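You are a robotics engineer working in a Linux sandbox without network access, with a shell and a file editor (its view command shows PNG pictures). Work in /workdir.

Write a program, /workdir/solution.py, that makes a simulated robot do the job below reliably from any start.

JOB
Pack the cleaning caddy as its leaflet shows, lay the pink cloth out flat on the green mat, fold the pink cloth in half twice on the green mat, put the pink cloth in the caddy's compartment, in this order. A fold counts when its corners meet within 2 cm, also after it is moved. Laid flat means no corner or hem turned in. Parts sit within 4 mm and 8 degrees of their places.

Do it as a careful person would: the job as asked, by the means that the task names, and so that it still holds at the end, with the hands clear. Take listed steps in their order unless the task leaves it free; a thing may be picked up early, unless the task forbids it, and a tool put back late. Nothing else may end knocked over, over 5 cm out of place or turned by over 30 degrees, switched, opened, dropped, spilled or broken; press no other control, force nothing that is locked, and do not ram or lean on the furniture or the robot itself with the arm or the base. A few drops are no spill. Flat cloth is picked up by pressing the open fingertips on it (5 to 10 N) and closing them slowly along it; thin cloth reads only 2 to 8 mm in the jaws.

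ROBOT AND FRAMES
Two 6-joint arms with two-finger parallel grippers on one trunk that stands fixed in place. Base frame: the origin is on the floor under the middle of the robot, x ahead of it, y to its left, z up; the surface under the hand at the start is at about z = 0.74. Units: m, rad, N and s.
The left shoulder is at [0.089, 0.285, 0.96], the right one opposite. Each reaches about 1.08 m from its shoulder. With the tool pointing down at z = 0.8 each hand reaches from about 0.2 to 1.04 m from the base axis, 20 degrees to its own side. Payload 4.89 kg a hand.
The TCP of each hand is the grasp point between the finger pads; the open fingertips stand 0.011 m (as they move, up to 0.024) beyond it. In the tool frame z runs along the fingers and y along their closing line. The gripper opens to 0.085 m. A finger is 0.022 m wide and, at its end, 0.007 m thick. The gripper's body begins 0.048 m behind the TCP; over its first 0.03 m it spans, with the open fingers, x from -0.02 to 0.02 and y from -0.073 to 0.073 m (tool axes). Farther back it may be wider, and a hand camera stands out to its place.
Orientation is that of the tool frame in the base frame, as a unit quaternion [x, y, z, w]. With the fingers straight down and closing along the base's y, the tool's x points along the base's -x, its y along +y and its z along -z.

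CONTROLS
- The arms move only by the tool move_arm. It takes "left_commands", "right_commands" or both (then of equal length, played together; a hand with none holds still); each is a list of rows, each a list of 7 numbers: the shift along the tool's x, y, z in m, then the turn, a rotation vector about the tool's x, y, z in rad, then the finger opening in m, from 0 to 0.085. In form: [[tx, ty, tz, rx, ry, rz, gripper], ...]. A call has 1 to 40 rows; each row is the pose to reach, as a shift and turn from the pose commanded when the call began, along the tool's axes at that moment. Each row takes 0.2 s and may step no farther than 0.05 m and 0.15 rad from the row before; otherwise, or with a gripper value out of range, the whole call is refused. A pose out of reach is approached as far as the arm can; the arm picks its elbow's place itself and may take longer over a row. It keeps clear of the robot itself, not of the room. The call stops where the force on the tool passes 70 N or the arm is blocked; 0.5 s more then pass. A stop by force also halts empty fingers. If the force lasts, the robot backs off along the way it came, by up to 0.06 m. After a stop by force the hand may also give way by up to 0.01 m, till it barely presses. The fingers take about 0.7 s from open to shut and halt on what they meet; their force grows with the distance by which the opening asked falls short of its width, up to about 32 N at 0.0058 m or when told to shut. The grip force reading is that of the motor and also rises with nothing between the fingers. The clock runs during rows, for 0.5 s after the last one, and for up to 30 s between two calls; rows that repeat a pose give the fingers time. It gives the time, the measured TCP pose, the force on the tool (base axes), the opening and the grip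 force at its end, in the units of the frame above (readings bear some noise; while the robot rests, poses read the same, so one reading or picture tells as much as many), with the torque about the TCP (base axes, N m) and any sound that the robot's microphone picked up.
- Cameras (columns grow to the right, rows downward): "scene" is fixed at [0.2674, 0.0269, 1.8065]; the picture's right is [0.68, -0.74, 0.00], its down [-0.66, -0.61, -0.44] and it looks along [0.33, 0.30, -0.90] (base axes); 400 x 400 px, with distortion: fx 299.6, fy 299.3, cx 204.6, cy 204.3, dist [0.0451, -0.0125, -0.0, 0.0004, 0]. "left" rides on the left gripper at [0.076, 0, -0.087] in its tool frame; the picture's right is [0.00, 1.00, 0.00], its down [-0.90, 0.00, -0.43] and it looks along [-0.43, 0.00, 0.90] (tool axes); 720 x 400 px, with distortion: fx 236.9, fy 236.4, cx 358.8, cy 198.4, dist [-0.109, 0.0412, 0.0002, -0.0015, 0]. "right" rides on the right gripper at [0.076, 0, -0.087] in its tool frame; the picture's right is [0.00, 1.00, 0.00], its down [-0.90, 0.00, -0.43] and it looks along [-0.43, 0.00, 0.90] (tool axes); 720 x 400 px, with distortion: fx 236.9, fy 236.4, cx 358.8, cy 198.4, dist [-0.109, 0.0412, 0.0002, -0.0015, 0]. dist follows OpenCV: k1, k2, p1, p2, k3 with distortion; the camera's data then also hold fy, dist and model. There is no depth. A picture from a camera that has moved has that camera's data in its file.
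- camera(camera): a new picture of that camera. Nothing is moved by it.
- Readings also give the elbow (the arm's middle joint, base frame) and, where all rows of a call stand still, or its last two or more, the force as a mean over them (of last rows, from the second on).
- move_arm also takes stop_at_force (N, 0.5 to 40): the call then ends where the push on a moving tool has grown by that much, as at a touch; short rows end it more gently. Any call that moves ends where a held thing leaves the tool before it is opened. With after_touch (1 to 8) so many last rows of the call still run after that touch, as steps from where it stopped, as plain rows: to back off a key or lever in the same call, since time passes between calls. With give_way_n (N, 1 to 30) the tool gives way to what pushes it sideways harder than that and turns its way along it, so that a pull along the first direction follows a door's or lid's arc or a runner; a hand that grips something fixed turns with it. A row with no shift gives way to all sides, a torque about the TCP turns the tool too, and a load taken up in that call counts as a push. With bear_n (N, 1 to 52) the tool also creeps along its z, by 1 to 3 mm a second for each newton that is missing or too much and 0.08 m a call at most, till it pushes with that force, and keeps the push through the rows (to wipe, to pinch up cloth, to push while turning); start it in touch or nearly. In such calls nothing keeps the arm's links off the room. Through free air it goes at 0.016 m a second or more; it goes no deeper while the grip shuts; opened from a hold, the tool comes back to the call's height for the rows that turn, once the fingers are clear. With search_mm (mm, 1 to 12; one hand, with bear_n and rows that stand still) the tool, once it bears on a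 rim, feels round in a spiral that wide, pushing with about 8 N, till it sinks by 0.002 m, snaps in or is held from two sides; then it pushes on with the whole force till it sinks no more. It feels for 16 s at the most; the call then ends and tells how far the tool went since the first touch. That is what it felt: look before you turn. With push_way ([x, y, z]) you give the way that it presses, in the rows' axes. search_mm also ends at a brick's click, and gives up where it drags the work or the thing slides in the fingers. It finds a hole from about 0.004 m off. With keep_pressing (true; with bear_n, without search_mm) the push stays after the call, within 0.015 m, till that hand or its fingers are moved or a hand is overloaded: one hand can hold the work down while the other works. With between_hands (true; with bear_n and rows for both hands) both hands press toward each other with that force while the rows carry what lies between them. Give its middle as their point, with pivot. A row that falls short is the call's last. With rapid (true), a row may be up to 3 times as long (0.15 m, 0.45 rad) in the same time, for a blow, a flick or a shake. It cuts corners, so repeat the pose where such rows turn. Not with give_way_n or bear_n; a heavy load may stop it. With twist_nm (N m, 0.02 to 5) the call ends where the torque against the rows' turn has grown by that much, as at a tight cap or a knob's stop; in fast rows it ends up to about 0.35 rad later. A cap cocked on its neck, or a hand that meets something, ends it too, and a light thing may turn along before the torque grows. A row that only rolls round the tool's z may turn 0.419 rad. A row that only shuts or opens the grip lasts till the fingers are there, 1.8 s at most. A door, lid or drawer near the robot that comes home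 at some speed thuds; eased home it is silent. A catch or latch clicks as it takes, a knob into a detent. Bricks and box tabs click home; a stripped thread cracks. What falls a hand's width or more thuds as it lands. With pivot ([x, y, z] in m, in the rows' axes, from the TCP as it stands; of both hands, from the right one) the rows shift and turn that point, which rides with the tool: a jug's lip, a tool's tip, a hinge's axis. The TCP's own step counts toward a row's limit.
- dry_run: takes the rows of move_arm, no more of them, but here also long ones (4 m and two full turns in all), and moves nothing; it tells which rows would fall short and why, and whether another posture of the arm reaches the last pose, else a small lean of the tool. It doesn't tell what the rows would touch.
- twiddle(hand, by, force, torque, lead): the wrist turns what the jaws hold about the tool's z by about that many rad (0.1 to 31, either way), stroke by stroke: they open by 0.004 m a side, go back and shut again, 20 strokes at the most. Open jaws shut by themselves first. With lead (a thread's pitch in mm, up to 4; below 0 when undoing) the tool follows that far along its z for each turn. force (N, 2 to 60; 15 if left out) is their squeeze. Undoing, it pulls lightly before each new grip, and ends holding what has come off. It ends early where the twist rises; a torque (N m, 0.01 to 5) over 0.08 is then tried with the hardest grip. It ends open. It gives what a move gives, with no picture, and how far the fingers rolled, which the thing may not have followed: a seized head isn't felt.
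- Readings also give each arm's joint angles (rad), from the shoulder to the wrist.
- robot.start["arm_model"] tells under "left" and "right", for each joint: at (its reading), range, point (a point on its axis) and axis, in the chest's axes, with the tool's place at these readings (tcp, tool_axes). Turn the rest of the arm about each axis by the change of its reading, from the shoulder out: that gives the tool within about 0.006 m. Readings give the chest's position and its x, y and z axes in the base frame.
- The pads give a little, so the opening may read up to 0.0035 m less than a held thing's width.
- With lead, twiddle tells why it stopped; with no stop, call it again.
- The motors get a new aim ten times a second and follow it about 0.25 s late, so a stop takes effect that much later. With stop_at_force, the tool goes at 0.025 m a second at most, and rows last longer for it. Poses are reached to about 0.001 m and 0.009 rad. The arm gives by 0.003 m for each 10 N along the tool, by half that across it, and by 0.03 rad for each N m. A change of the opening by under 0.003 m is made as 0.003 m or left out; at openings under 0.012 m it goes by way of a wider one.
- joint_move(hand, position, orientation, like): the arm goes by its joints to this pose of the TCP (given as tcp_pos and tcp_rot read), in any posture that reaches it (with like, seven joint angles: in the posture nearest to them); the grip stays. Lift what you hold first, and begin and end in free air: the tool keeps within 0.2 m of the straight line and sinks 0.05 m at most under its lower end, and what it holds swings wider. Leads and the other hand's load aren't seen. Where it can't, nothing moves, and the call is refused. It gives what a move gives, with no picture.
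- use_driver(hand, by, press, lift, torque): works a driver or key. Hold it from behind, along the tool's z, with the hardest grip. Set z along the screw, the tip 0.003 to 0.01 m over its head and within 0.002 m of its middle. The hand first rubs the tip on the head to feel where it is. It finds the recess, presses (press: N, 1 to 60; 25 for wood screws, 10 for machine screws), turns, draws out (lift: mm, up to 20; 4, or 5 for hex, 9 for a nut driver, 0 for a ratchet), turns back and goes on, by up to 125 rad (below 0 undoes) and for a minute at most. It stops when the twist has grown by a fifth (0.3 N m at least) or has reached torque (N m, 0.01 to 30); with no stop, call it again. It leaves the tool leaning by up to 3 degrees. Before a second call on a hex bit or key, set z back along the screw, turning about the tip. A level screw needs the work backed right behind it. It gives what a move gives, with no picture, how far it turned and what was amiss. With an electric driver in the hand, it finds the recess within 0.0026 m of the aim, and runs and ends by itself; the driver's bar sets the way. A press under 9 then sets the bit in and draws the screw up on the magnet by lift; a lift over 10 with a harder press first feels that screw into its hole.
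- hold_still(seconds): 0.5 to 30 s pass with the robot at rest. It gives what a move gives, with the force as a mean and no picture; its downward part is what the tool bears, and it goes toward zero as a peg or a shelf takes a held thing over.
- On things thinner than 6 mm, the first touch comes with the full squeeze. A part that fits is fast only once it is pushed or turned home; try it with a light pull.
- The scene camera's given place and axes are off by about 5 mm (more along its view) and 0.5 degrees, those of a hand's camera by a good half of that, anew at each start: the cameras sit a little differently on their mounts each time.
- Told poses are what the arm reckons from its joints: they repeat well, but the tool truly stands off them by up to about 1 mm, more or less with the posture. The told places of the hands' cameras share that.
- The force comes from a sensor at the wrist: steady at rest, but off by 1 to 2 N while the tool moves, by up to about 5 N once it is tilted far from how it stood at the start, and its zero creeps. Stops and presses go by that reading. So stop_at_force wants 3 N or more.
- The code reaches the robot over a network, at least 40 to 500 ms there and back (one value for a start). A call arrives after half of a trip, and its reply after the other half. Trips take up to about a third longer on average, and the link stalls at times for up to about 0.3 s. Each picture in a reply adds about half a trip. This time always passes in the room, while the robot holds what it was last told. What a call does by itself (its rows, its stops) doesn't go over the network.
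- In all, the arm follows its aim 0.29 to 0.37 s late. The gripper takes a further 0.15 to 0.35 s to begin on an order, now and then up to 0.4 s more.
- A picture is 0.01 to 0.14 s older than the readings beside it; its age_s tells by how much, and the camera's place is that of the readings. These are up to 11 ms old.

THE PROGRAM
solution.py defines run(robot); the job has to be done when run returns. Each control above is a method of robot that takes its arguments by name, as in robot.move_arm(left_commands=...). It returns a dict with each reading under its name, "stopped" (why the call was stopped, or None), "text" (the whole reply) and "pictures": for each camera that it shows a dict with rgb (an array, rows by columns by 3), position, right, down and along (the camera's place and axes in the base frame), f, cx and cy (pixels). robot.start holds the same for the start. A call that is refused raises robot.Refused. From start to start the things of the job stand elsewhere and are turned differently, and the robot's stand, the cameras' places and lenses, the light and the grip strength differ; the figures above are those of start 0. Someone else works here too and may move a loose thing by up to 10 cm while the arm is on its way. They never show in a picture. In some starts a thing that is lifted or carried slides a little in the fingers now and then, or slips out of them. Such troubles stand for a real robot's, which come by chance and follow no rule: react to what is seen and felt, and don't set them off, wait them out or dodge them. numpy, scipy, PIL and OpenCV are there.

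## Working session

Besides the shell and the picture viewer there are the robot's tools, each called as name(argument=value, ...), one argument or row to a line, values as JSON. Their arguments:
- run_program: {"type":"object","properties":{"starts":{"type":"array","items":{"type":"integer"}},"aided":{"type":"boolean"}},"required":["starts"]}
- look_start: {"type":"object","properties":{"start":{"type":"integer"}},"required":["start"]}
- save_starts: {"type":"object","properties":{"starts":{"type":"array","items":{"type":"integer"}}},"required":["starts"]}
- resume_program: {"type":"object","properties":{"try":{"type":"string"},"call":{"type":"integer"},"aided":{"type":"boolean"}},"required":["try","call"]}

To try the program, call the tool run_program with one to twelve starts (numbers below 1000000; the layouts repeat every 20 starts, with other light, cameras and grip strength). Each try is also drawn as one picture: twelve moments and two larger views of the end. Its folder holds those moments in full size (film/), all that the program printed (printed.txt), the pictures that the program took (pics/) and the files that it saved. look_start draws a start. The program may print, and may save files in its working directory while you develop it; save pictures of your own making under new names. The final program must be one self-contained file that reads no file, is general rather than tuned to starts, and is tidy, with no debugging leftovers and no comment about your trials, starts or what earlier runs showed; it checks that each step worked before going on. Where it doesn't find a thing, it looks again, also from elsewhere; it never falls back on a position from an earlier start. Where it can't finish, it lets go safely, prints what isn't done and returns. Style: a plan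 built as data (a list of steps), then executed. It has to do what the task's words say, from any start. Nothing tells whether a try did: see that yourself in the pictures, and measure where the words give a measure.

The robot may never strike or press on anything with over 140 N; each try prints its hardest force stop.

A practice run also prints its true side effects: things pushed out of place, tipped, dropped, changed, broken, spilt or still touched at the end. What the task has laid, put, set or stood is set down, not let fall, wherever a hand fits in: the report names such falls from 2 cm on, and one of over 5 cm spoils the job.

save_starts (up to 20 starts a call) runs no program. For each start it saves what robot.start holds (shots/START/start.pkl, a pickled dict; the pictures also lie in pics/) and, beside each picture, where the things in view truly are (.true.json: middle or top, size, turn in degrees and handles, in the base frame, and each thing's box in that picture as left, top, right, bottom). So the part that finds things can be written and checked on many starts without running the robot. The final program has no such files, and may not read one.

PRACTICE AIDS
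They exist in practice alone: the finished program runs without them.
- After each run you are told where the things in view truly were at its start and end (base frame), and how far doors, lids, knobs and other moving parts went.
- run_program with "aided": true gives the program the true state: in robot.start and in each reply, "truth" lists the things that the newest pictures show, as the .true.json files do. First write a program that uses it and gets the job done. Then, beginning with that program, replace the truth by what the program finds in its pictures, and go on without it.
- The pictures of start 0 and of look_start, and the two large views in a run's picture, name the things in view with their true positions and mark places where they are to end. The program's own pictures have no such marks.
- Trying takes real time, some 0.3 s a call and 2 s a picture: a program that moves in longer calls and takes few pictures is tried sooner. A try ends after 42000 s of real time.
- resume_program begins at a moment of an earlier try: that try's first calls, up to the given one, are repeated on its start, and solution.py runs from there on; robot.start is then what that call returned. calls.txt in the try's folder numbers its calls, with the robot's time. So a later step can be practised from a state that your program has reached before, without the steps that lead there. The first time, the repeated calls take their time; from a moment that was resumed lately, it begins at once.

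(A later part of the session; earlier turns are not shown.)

```bash
cd /workdir; for s in 212 219; do sed -n '/== fold_once/,$p' runs/022_start$s/log.txt | grep -E "TRUE|folded|PINCH|==" | sed -E 's/\[\[.*\]\]//' | cut -c1-150; done; grep -n -B4 -A3 "^TROUBLE" runs/022_start216/log.txt | head -24 | cut -c1-170;  grep -n -B3 -A0 "^TROUBLE" runs/022_start222/log.txt | head -30 | cut -c1-170
```

```text
== fold_once
   TRUE seen 11  01 295 23 286 03 285 12 291 02 413 13 405 open 0.96
   PINCH left try 0 open 0.040 w 0.0039 corner 0 120mm
   PINCH right try 0 open 0.040 w 0.0031 corner 1 127mm
   TRUE pinched  01 295 23 295 03 261 12 258 02 397 13 389 open 0.89
   TRUE hang  01 292 23 293 03 39 12 21 02 311 13 274 open 0.11
   TRUE folded  01 295 23 295 03 36 12 21 02 314 13 275 open 0.53
   TRUE seen 12  01 295 23 295 03 36 12 21 02 314 13 275 open 0.53
   folded? sides [0.306  0.1404 0.2935 0.1557] stray 0.0163
== fold_again
   PINCH left try 0 open 0.050 w 0.0036 corner 1 133mm
   TRUE pinched  01 245 23 257 03 27 12 24 02 267 13 234 open 0.44
   TRUE hang  01 42 23 18 03 10 12 36 02 23 13 39 open 0.08
   TRUE folded  01 32 23 11 03 23 12 34 02 19 13 25 open 0.27
   TRUE seen 13  01 32 23 11 03 23 12 34 02 19 13 25 open 0.27
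   folded? sides [0.1486 0.1476 0.1456 0.1581] stray 0.0092
== stow
   TRUE bitten  01 33 23 11 03 23 12 35 02 19 13 26 open 0.26
   TRUE up  01 48 23 22 03 17 12 37 02 29 13 38 open 0.07
   TRUE over  01 48 23 21 03 16 12 39 02 27 13 40 open 0.07
   TRUE stowed  01 26 23 8 03 12 12 35 02 13 13 29 open 0.26
   TRUE seen 14  01 26 23 8 03 12 12 35 02 13 13 29 open 0.26
   folded? sides [0.1494 0.1418 0.1517 0.1623] stray 0.0130
== fold_once
   TRUE seen 11  01 288 23 284 03 290 12 287 02 410 13 403 open 0.96
   PINCH left try 0 open 0.040 w 0.0023 corner 1 130mm
   PINCH right try 0 open 0.040 w 0.0026 corner 3 130mm
   TRUE pinched  01 289 23 293 03 260 12 260 02 395 13 385 open 0.89
   TRUE hang  01 284 23 293 03 18 12 19 02 295 13 283 open 0.1
   TRUE folded  01 295 23 294 03 6 12 10 02 297 13 292 open 0.51
   TRUE seen 12  01 295 23 294 03 6 12 10 02 297 13 292 open 0.51
   folded? sides [0.294  0.1477 0.2944 0.1465] stray 0.0078
== fold_again
   PINCH left try 0 open 0.050 w 0.0036 corner 3 145mm
   TRUE pinched  01 273 23 272 03 6 12 11 02 274 13 271 open 0.44
   TRUE hang  01 29 23 54 03 24 12 25 02 54 13 33 open 0.1
   TRUE folded  01 38 23 39 03 24 12 29 02 61 13 20 open 0.28
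   TRUE seen 13  01 38 23 39 03 24 12 29 02 61 13 20 open 0.28
   folded? sides [0.1567 0.1464 0.1431 0.1694] stray 0.0133
== stow
   TRUE bitten  01 34 23 35 03 26 12 30 02 58 13 16 open 0.27
   TRUE up  01 17 23 38 03 31 12 39 02 54 13 25 open 0.08
   TRUE over  01 18 23 40 03 32 12 43 02 58 13 26 open 0.08
   TRUE stowed  01 18 23 38 03 23 12 45 02 59 13 15 open 0.28
   TRUE seen 14  01 18 23 38 03 23 12 45 02 59 13 15 open 0.28
   folded? sides [0.1614 0.1447 0.1495 0.1875] stray 0.0220
107-#95 t=189.2 l[0.6038, 0.5277, 0.824] F[-0.6, 0.4, 0.2] w0.0372 stop_at_force=8  (5s)
108-#96 pic left
109-#97 t=191.6 l[0.6037, 0.5276, 0.8239] F[-0.6, 0.6, 0.2] w0.0228  (7s)
110-#98 t=193.0 l[0.6033, 0.5272, 0.8736] F[-0.7, 0.0, -0.1] w0.0127 STOP stopped in row 2 (left hand): the held thing left the tool; the commanded pose is now the measur
111:TROUBLE the solder tube has slipped from the fingers
112-== pack solder tube
113-#99 t=196.4 l[0.602, 0.3917, 1.1004] F[0.1, 0.6, 0.5] w0.0852  (6s)
114-#100 pic left
--
119-#105 t=208.3 l[0.652, 0.2216, 1.0595] F[0.1, 0.5, 0.7] w0.0852  (9s)
120-#106 pic left
121-#107 t=212.3 l[0.5522, 0.4925, 1.04] F[0.1, 0.2, 0.1] w0.0852  (7s)
122-#108 pic left
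123:TROUBLE the solder tube is not to be seen
124-== pack solder tube
125-#109 t=214.8 l[0.6018, 0.3918, 1.0995] F[-0.1, 0.4, 0.0] w0.0852  (4s)
126-#110 pic left
--
131-#115 t=226.6 l[0.6512, 0.2221, 1.0597] F[0.0, 0.5, -0.2] w0.0852  (9s)
132-#116 pic left
133-#117 t=230.5 l[0.5516, 0.492, 1.0397] F[0.5, 0.4, 0.1] w0.0852  (10s)
134-#118 pic left
135:TROUBLE the solder tube is not to be seen
136-== find_zone
42-#38 t=74.4 l[0.778, 0.5075, 0.9508] F[0.1, 0.6, -1.7] w0.0380  (12s)
43-#39 pic left
44-#40 t=78.4 l[0.6794, 0.4354, 0.9995] F[-0.2, -0.6, -0.6] w0.0312 STOP stopped in row 15 (left hand): the held thing left the tool; the commanded pose is now the measur
45:TROUBLE stopped in row 15 (left hand): the held thing left the tool; the commanded pose is now the measured one
--
104-#98 pic left
105-#99 t=204.3 l[0.6339, 0.4314, 0.8946] F[0.5, 0.8, -0.2] w0.0520  (14s)
106-#100 pic left
107:TROUBLE could not get the fingers round the contact cleaner can
--
166-#158 pic left
167-#159 t=334.3 l[0.6337, 0.4305, 0.8953] F[0.2, 0.6, -0.4] w0.0520  (12s)
168-#160 pic left
169:TROUBLE could not get the fingers round the contact cleaner can
--
211-#197 pic left
212-#198 t=400.9 l[0.5296, 0.2858, 0.7964] F[0.5, 1.2, -0.1] w0.0432  (6s)
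213-#199 t=402.2 l[0.5297, 0.2858, 0.8462] F[0.4, 1.1, -0.8] w0.0367 STOP stopped in row 2 (left hand): the held thing left the tool; the commanded pose is now the measur
214:TROUBLE the grease pot has slipped from the fingers
--
223-#207 t=421.5 l[0.5677, 0.3452, 0.7961] F[0.3, 1.1, -0.1] w0.0367  (3s)
224-#208 t=422.9 l[0.5677, 0.3452, 0.7961] F[0.2, 1.3, -0.2] w0.0580  (3s)
225-#209 t=424.0 l[0.5667, 0.345, 0.8401] F[0.3, 1.2, -1.0] w0.0580  (3s)
226:TROUBLE the fingers have missed the grease pot
--
235-#217 t=443.6 l[0.5685, 0.3447, 0.7966] F[0.4, 1.2, -0.2] w0.0367  (5s)
236-#218 t=444.9 l[0.5685, 0.3447, 0.7966] F[0.7, 1.3, -0.4] w0.0580  (3s)
237-#219 t=446.1 l[0.568, 0.3451, 0.8397] F[0.5, 1.0, -0.8] w0.0580  (3s)
238:TROUBLE the fingers have missed the grease pot
--
```

```bash
cd /workdir; ls; ls dev runs; wc -l dev/*.py; cat dev/a_core.py dev/b_room.py
```

```text
__pycache__
dev
my
pics
runs
shots
solution.py
start0
dev:
a_core.py
b_room.py
base.py
brief.sh
c_sight.py
camlib.py
d_items.py
e1.py
e2.py
e3.py
e4.py
e5.py
e_common.py
f_bench.py
g_pack.py
h_outline.py
i_cloth.py
i_cloth_v1.py
i_cloth_v2.py
j_fold.py
mk.sh
mont.py
notes.py
off.py
r1.py
r2.py
r2b.py
snaps.py
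t1.py
t10.py
t11.py
t12.py
t13.py
t14.py
t15.py
t16.py
t17.py
t18.py
t19.py
t2.py
t20.py
t3.py
t4.py
t5.py
t6.py
t7.py
t8.py
t9.py
truth.py
z_debug.py
zoom.py

runs:
002_start1
003_start0
004_start0
004_start10
005_start8
006_start19
007_start11
007_start14
007_start19
007_start39
008_start19
009_start19
010_start19
011_start19
012_start19
013_start19
014_start19
015_start19
016_start19
017_start0
017_start3
018_start1
018_start12
018_start13
018_start2
018_start5
018_start6
018_start7
018_start9
019_start104
019_start105
019_start111
019_start115
019_start117
019_start118
020_start104
021_start200
021_start201
021_start202
021_start203
021_start204
021_start205
021_start206
021_start207
021_start208
021_start209
021_start210
021_start211
022_start212
022_start213
022_start214
022_start215
022_start216
022_start217
022_start218
022_start219
022_start220
022_start221
022_start222
022_start228
   289 dev/a_core.py
    95 dev/b_room.py
    62 dev/base.py
   134 dev/c_sight.py
    22 dev/camlib.py
   127 dev/d_items.py
    24 dev/e1.py
    90 dev/e2.py
    25 dev/e3.py
    21 dev/e4.py
    95 dev/e5.py
    72 dev/e_common.py
   111 dev/f_bench.py
   138 dev/g_pack.py
    78 dev/h_outline.py
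   361 dev/i_cloth.py
   292 dev/i_cloth_v1.py
   321 dev/i_cloth_v2.py
    96 dev/j_fold.py
    14 dev/mont.py
     9 dev/notes.py
     8 dev/off.py
    12 dev/r1.py
    15 dev/r2.py
     9 dev/r2b.py
     9 dev/snaps.py
    11 dev/t1.py
    40 dev/t10.py
    28 dev/t11.py
    22 dev/t12.py
    13 dev/t13.py
    12 dev/t14.py
    29 dev/t15.py
    20 dev/t16.py
    15 dev/t17.py
    38 dev/t18.py
    14 dev/t19.py
    15 dev/t2.py
    22 dev/t20.py
    17 dev/t3.py
    17 dev/t4.py
    25 dev/t5.py
    12 dev/t6.py
    17 dev/t7.py
    38 dev/t8.py
    29 dev/t9.py
     7 dev/truth.py
    70 dev/z_debug.py
    18 dev/zoom.py
  3058 total
import itertools
from collections import namedtuple

import cv2
import numpy as np
from scipy import ndimage
from scipy.optimize import least_squares
from scipy.spatial.transform import Rotation as Rot

MAT_Z = 0.74
OPEN = 0.085
HANDS = ('left', 'right')
SIDE = {'left': 1.0, 'right': -1.0}
OTHER = {'left': 'right', 'right': 'left'}
UP = np.array([0.0, 0.0, 1.0])
CAMERA = np.array([0.076, 0.0, -0.087])


class Trouble(Exception):
    """A step did not work out."""


class NoWay(Trouble):
    """A hand cannot get to where it should."""


# ---------------------------------------------------------------- geometry

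def unit(v):
    v = np.asarray(v, float)
    return v / max(np.linalg.norm(v), 1e-9)


def heading(angle):
    return np.array([np.cos(angle), np.sin(angle)])


def angle_of(v):
    return float(np.arctan2(v[1], v[0]))


def wrap(angle):
    return (angle + np.pi) % (2 * np.pi) - np.pi


def cross2(a, b):
    return a[..., 0] * b[..., 1] - a[..., 1] * b[..., 0]


def at(xy, z):
    return np.array([xy[0], xy[1], z])


def down(yaw=0.0, pitch=0.0):
    """Fingers down, the camera on the side opposite to `yaw`; `pitch` swings the fingers toward `yaw`."""
    return Rot.from_euler('z', yaw) * Rot.from_euler('y', -pitch) * Rot.from_quat([0, 1, 0, 0])


def yaw_of(turn):
    across = turn.apply([0, 1, 0])
    return float(np.arctan2(-across[0], across[1]))


def split_turn(start, end):
    """A turn as a swing about the vertical, which never passes the wrist's end stop, and a tipping of the tool."""
    yaws = yaw_of(start), yaw_of(end)
    tilts = [Rot.from_euler('z', -yaw) * turn for yaw, turn in zip(yaws, (start, end))]
    return yaws[0], tilts[0], yaws[1] - yaws[0], (tilts[0].inv() * tilts[1]).as_rotvec()


def tip_reach(opening):
    """How far the fingertips stand beyond the TCP."""
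    return float(np.interp(opening, [0.0, 0.02, 0.04, 0.06, OPEN], [0.0243, 0.024, 0.0225, 0.019, 0.011]))


# ---------------------------------------------------------------- pictures

class Picture:
    """A camera picture with its projection."""

    def __init__(self, data):
        self.rgb = np.asarray(data['rgb'])
        self.position = np.array(data['position'], float)
        self.axes = Rot.from_matrix(np.array([data['right'], data['down'], data['along']], float).T).as_matrix()
        self.focal = np.array([data['f'], data.get('fy', data['f'])], float)
        self.centre = np.array([data['cx'], data['cy']], float)
        self.dist = np.array(data.get('dist', np.zeros(5)), float)

    def project(self, points):
        """Pixels of base-frame points; points outside the lens's field land far off the picture."""
        q = (np.asarray(points, float) - self.position) @ self.axes
        depth = np.maximum(q[..., 2], 1e-6)
        x, y = np.clip(q[..., 0] / depth, -4, 4), np.clip(q[..., 1] / depth, -4, 4)
        k1, k2, p1, p2, k3 = self.dist
        r2 = x * x + y * y
        gain = np.maximum(1 + r2 * (k1 + r2 * (k2 + r2 * k3)), 0.5)
        return np.stack([x * gain + 2 * p1 * x * y + p2 * (r2 + 2 * x * x),
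                         y * gain + p1 * (r2 + 2 * y * y) + 2 * p2 * x * y], -1) * self.focal + self.centre

    def rays(self, pixels):
        lens = np.array([[self.focal[0], 0, self.centre[0]], [0, self.focal[1], self.centre[1]], [0, 0, 1]])
        flat = cv2.undistortPointsIter(np.asarray(pixels, float).reshape(-1, 1, 2), lens, self.dist, None, None,
                                       (cv2.TERM_CRITERIA_COUNT, 30, 0)).reshape(-1, 2)
        return np.c_[flat, np.ones(len(flat))] @ self.axes.T

    def on_level(self, pixels, z):
        """Where the pixels' rays meet the level plane at height z."""
        rays = self.rays(pixels)
        return (self.position + rays * (z - self.position[2]) / np.minimum(rays[:, 2:], -1e-3))[:, :2]

    def sample(self, layer, points, outside=0.0):
        """Values of a picture layer at base-frame points."""
        pixels = self.project(points).astype(np.float32)
        shape = pixels.shape[:-1]
        pixels = pixels.reshape(shape[0], -1, 2)
        values = cv2.remap(layer, pixels[..., 0], pixels[..., 1], cv2.INTER_LINEAR, borderValue=(outside,) * 3)
        return values.reshape(shape + layer.shape[2:])


class Grid:
    """A level raster of the bench: rows run along x, columns along y."""

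    def __init__(self, middle, half, cell):
        self.cell = cell
        self.low = np.asarray(middle, float)[:2] - half
        counts = np.ceil(2 * np.broadcast_to(half, 2) / cell).astype(int) + 1
        self.xy = self.low + cell * np.stack(np.meshgrid(*map(np.arange, counts), indexing='ij'), -1)

    def points(self, z):
        return np.dstack([self.xy, np.full(self.xy.shape[:2], z)])

    def outline(self, mask):
        """The outline of the mask's largest patch, counter-clockwise, in metres."""
        contours, _ = cv2.findContours(mask.astype(np.uint8), cv2.RETR_EXTERNAL, cv2.CHAIN_APPROX_NONE)
        line = self.low + self.cell * max(contours, key=cv2.contourArea)[:, 0, ::-1]
        return line if cross2(line, np.roll(line, -1, 0)).sum() > 0 else line[::-1]

    def value(self, layer, xy):
        index = np.moveaxis((np.asarray(xy) - self.low) / self.cell, -1, 0)
        return ndimage.map_coordinates(np.asarray(layer, np.float32), index.reshape(2, -1), order=1).reshape(index.shape[1:])


# ---------------------------------------------------------------- arms

class Arm:
    """Kinematics of one arm, for many poses at once."""

    def __init__(self, model, chest, chest_axes):
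        to_base = np.array(chest_axes, float).T
        self.moving = [i for i, axis in enumerate(model['axis']) if np.any(axis)]
        self.zero = np.array(model['at'])[self.moving]
        self.limits = np.array(model['range'])[self.moving]
        self.points = np.array(model['point'])[self.moving] @ to_base.T + chest
        self.axes = np.array([unit(model['axis'][i]) for i in self.moving]) @ to_base.T
        self.tcp = to_base @ model['tcp'] + chest
        self.tool = Rot.from_matrix(to_base @ np.array(model['tool_axes']).T).as_matrix()

    def forward(self, angles):
        """Joint points, joint axes, TCP and tool axes for each row of joint angles."""
        turn, shift = np.tile(np.eye(3), (len(angles), 1, 1)), np.zeros((len(angles), 3))
        points, axes = [], []
        for point, axis, change in zip(self.points, self.axes, (angles - self.zero).T):
            points.append(turn @ point + shift)
            axes.append(turn @ axis)
            turn = turn @ Rot.from_rotvec(change[:, None] * axis).as_matrix()
            shift = points[-1] - turn @ point
        return np.stack(points, 1), np.stack(axes, 1), turn @ self.tcp + shift, turn @ self.tool

    def solve(self, positions, turns):
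        """Joint angles for TCP poses in the working posture, and whether each is reached with room to spare."""
        positions = np.atleast_2d(positions)
        turns = np.broadcast_to(turns.as_matrix(), (len(positions), 3, 3))
        angles = np.tile(self.zero, (len(positions), 1))
        for _ in range(30):
            points, axes, tcp, tool = self.forward(angles)
            miss = np.c_[positions - tcp, 0.3 * Rot.from_matrix(turns @ tool.transpose(0, 2, 1)).as_rotvec()]
            lever = np.dstack([np.cross(axes, tcp[:, None] - points), 0.3 * axes])
            step = np.linalg.solve(lever @ lever.transpose(0, 2, 1) + 1e-4 * np.eye(6), lever @ miss[..., None])[..., 0]
            angles = angles + step / np.maximum(1, np.abs(step).max(1, keepdims=True) / 0.35)
        angles[:, 5] = wrap(angles[:, 5])
        spare = np.array([0.1, 0.1, 0.25, 0.1, 0.1, 0.12])
        inside = ((angles > self.limits[:, 0] + spare) & (angles < self.limits[:, 1] - spare)).all(1)
        return angles, inside & (np.linalg.norm(miss, axis=1) < 5e-4) & (np.sin(angles[:, 4]) > 0.3)

    def reaches(self, position, turn):
        return bool(self.solve(position, turn)[1].all())

    def link_balls(self, angles):
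        """Balls (centres, radii) that cover the elbow, the forearm and the wrist."""
        points = self.forward(angles)[0]
        spans = [(2, 3, (0, 0.25, 0.5, 0.75), 0.055), (3, 4, (-0.16, 0.2, 0.6, 1.0), 0.046), (4, 5, (0.5, 1.0), 0.046)]
        centres = [points[:, a] + t * (points[:, b] - points[:, a]) for a, b, shares, _ in spans for t in shares]
        return np.stack(centres, 1), np.array([radius for _, _, shares, radius in spans for _ in shares])


def hand_balls(opening):
    """Balls (tool-frame centres, radii) that cover the gripper and its camera."""
    half, tip = opening / 2, tip_reach(opening)
    balls = [(0, 0, z, 0.04) for z in (-0.11, -0.14, -0.17, -0.2, -0.24)]
    balls += [(0, 0, -0.07, 0.026), (0.081, 0, -0.097, 0.019), (0.055, 0, -0.11, 0.01)]
    balls += [(-0.043, 0, z, 0.019) for z in (-0.092, -0.112)]
    for s in (-1, 1):
        elbow = np.array([half + 0.019, tip - 0.051])
        shoulder = np.array([np.interp(opening, [0, 0.04, OPEN], [0.055, 0.063, 0.061]), tip - 0.097])
        balls += [(x, s * (half + 0.0055), tip - z, 0.007) for x in (-0.006, 0.006) for z in (0.007, 0.018, 0.03)]
        balls += [(x, s * y, z, 0.011) for x in (-0.006, 0.006) for y, z in np.linspace(elbow, shoulder, 4)]
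        balls += [(0, s * 0.022, -0.075, 0.023), (0, s * (half / 2 + 0.012), tip - 0.06, 0.018)]
    balls = np.array(balls)
    return balls[:, :3], balls[:, 3]


class Rig:
    """The robot, moved by base-frame poses."""

    def __init__(self, robot):
        self.robot = robot
        self.reading = robot.start
        self.grip = {hand: OPEN for hand in HANDS}
        chest = np.array(self.reading['chest position'], float)
        self.arms = {hand: Arm(self.reading['arm_model'][hand], chest, self.reading['chest axes']) for hand in HANDS}

    def position(self, hand):
        return np.array(self.reading[hand + '_tcp_pos'], float)

    def turn(self, hand):
        return Rot.from_quat(self.reading[hand + '_tcp_rot'])

    def width(self, hand):
        return self.reading[hand + '_grip_width']

    def force(self, hand):
        return np.array(self.reading[hand + '_contact_force'], float)

    def send(self, rows, **options):
        """Plays tool-frame rows ({hand: rows}) and tells why they stopped, if they did."""
        commands = {hand + '_commands': np.asarray(rows[hand], float).tolist() for hand in rows}
        self.reading = self.robot.move_arm(**commands, **options)
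        for hand in rows:
            self.grip[hand] = float(rows[hand][-1][6])
        return self.reading['stopped']

    def trace(self, ways, step=0.045, spin=0.14):
        """Cuts way points ({hand: [(position, turn, opening), ...]}) into short steps, in time with each other.

        A turn or opening of None stays as it is. Each list begins with the hand's present pose.
        """
        poses = {hand: [(self.position(hand), self.turn(hand), self.grip[hand])] for hand in ways}
        for stage in zip(*ways.values()):
            legs, count = {}, 1
            for hand, (position, turn, opening) in zip(ways, stage):
                p, r, g = poses[hand][-1]
                yaw, tilt, swing, tip = split_turn(r, r if turn is None else turn)
                legs[hand] = (p, np.asarray(position, float) - p, yaw, tilt, swing, tip, g if opening is None else opening)
                count = max(count, np.linalg.norm(legs[hand][1]) / step, (abs(swing) + np.linalg.norm(tip)) / spin)
            for hand, (p, shift, yaw, tilt, swing, tip, opening) in legs.items():
                poses[hand] += [(p + t * shift, Rot.from_euler('z', yaw + t * swing) * tilt * Rot.from_rotvec(t * tip), opening)
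                                for t in np.linspace(0, 1, int(np.ceil(count)) + 1)[1:]]
        return poses

    def follow(self, ways, step=0.045, spin=0.14, rest=0, **options):
        """Leads the hands together through their way points. Returns the reason of a stop, or None."""
        poses = {hand: way + way[-1:] * rest for hand, way in self.trace(ways, step, spin).items()}
        first, total = 1, len(next(iter(poses.values())))
        while first < total:
            rows = {}
            for hand, way in poses.items():
                origin, back = way[first - 1][0], way[first - 1][1].inv()
                rows[hand] = np.array([[*back.apply(p - origin), *(back * r).as_rotvec(), g] for p, r, g in way[first:first + 40]])
            turned = np.max([np.linalg.norm(block[:, 3:6], axis=1) for block in rows.values()], axis=0)
            count = int(np.argmax(turned > 2.6)) or len(turned)
            stopped = self.send({hand: block[:count] for hand, block in rows.items()}, **options)
            if stopped:
                return stopped
            first += count
        return None

    def go(self, hand, position, turn=None, opening=None, **options):
        return self.follow({hand: [(position, turn, opening)]}, **options)

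    def fingers(self, hands, openings, **options):
        """Works the fingers through these openings, one a row, while the tools stand."""
        return self.send({hand: [[0, 0, 0, 0, 0, 0, opening] for opening in openings] for hand in hands}, **options)


def remount(picture, turn, shift):
    """Corrects a picture's pose by a small turn and shift in the camera's own axes."""
    picture.position = picture.position + picture.axes @ shift
    picture.axes = picture.axes @ turn.as_matrix()



# ---------------------------------------------------------------- the room

class Cylinder:
    """A round thing: the middle of its foot, its axis, radius and length."""

    def __init__(self, foot, axis, radius, length):
        self.foot, self.axis, self.radius, self.length = np.asarray(foot, float), unit(axis), radius, length

    def distance(self, points):
        along = (points - self.foot) @ self.axis
        radial = np.linalg.norm(points - self.foot - along[..., None] * self.axis, axis=-1) - self.radius
        axial = np.abs(along - self.length / 2) - self.length / 2
        return np.hypot(np.maximum(radial, 0), np.maximum(axial, 0)) + np.minimum(np.maximum(radial, axial), 0)


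class Caddy:
    """The caddy's place: its own x runs from the front to the back, its y toward the wells."""

    HALF = np.array([0.103, 0.165])
    RIM_Z, FOAM_Z, FLOOR_Z = MAT_Z + 0.03, MAT_Z + 0.03, MAT_Z + 0.005
    COMPARTMENT, COMPARTMENT_HALF = np.array([0.0, -0.062]), 0.099

    def __init__(self, middle, yaw):
        self.middle, self.yaw = np.asarray(middle, float), yaw

    def place(self, own):
        own = np.asarray(own, float)
        return self.middle + own[..., :1] * heading(self.yaw) + own[..., 1:2] * heading(self.yaw + np.pi / 2)

    def own(self, xy):
        return (xy[..., :2] - self.middle) @ np.array([heading(self.yaw), heading(self.yaw + np.pi / 2)]).T

    def distance(self, points):
        outside = np.concatenate([np.abs(self.own(points)) - self.HALF, points[..., 2:] - self.RIM_Z], -1)
        return np.linalg.norm(np.maximum(outside, 0), axis=-1) + np.minimum(outside.max(-1), 0)


class Room:
    """What the arms have to keep clear of."""

    def __init__(self, wall_y, boards_x):
        self.wall_y, self.boards_x = wall_y, boards_x
        self.things = {}

    def clearance(self, centres, radii, skip=()):
        """The least gap between the balls of each pose and the room."""
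        x, y, z = np.moveaxis(centres, -1, 0)
        gaps = [self.wall_y - 0.012 - y, z - MAT_Z + 0.004,
                np.maximum(0.95 * (self.boards_x - x) + 0.3 * (z - MAT_Z), z - MAT_Z - 0.28)]
        gaps += [thing.distance(centres) for name, thing in self.things.items() if name not in skip]
        return (np.min(gaps, axis=0) - radii).min(-1)


def body_balls(rig, hand, positions, turns, opening, load=None):
    """The balls of the hand, its load and its arm at these poses, and whether each pose is reached."""
    angles, reached = rig.arms[hand].solve(positions, turns)
    own, radii = hand_balls(opening)
    if load is not None:
        own, radii = np.r_[own, load[0]], np.r_[radii, load[1]]
    centres = np.atleast_2d(positions)[:, None] + own @ np.swapaxes(turns.as_matrix(), -1, -2)
    links, link_radii = rig.arms[hand].link_balls(angles)
    return np.concatenate([centres, links], 1), np.r_[radii, link_radii + 0.015], reached


def room_for(rig, room, hand, positions, turns, opening, load=None, skip=()):
    """The clearance at each of these poses; a pose out of reach has none."""
    centres, radii, reached = body_balls(rig, hand, positions, turns, opening, load)
    return np.where(reached, room.clearance(centres, radii, skip), -1.0)


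def travel(rig, room, hand, position, turn, opening=None, load=None, skip=()):
    """Takes the hand to a pose by the simplest clear way: straight, higher up, or farther from the wall."""
    here, position = rig.position(hand), np.asarray(position, float)
    width = rig.grip[hand] if opening is None else max(opening, rig.grip[hand])
    options = []
    for rise, aside in [(r, a) for a in (0, 0.08, 0.16, 0.25) for r in (0, 0.04, 0.09, 0.15)]:
        level, limit = max(here[2], position[2]) + rise, max(here[1], position[1]) - aside
        way = [(at(here, level), None), ((here[0], min(here[1], limit), level), None),
               ((position[0], min(position[1], limit), level), turn), (at(position, level), turn), (position, turn)]
        way = [(p, r, opening) for i, (p, r) in enumerate(way)
               if i == 2 or np.linalg.norm(np.subtract(p, way[i - 1][0] if i else here)) > 1e-3]
        poses = rig.trace({hand: way}, step=0.02)[hand]
        gaps = room_for(rig, room, hand, np.array([p for p, _, _ in poses]), Rot.concatenate([r for _, r, _ in poses]),
                        width, load, skip)
        options.append((gaps[1:].min() - min(0.012, gaps[0] - 0.002, gaps[-1] - 0.002), way))
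        if options[-1][0] >= 0:
            break
    margin, way = max(options, key=lambda option: option[0])
    if margin < -0.008:
        raise NoWay('no clear way for the %s hand' % hand)
    stopped = rig.follow({hand: way})
    if stopped:
        raise Trouble(stopped)
```

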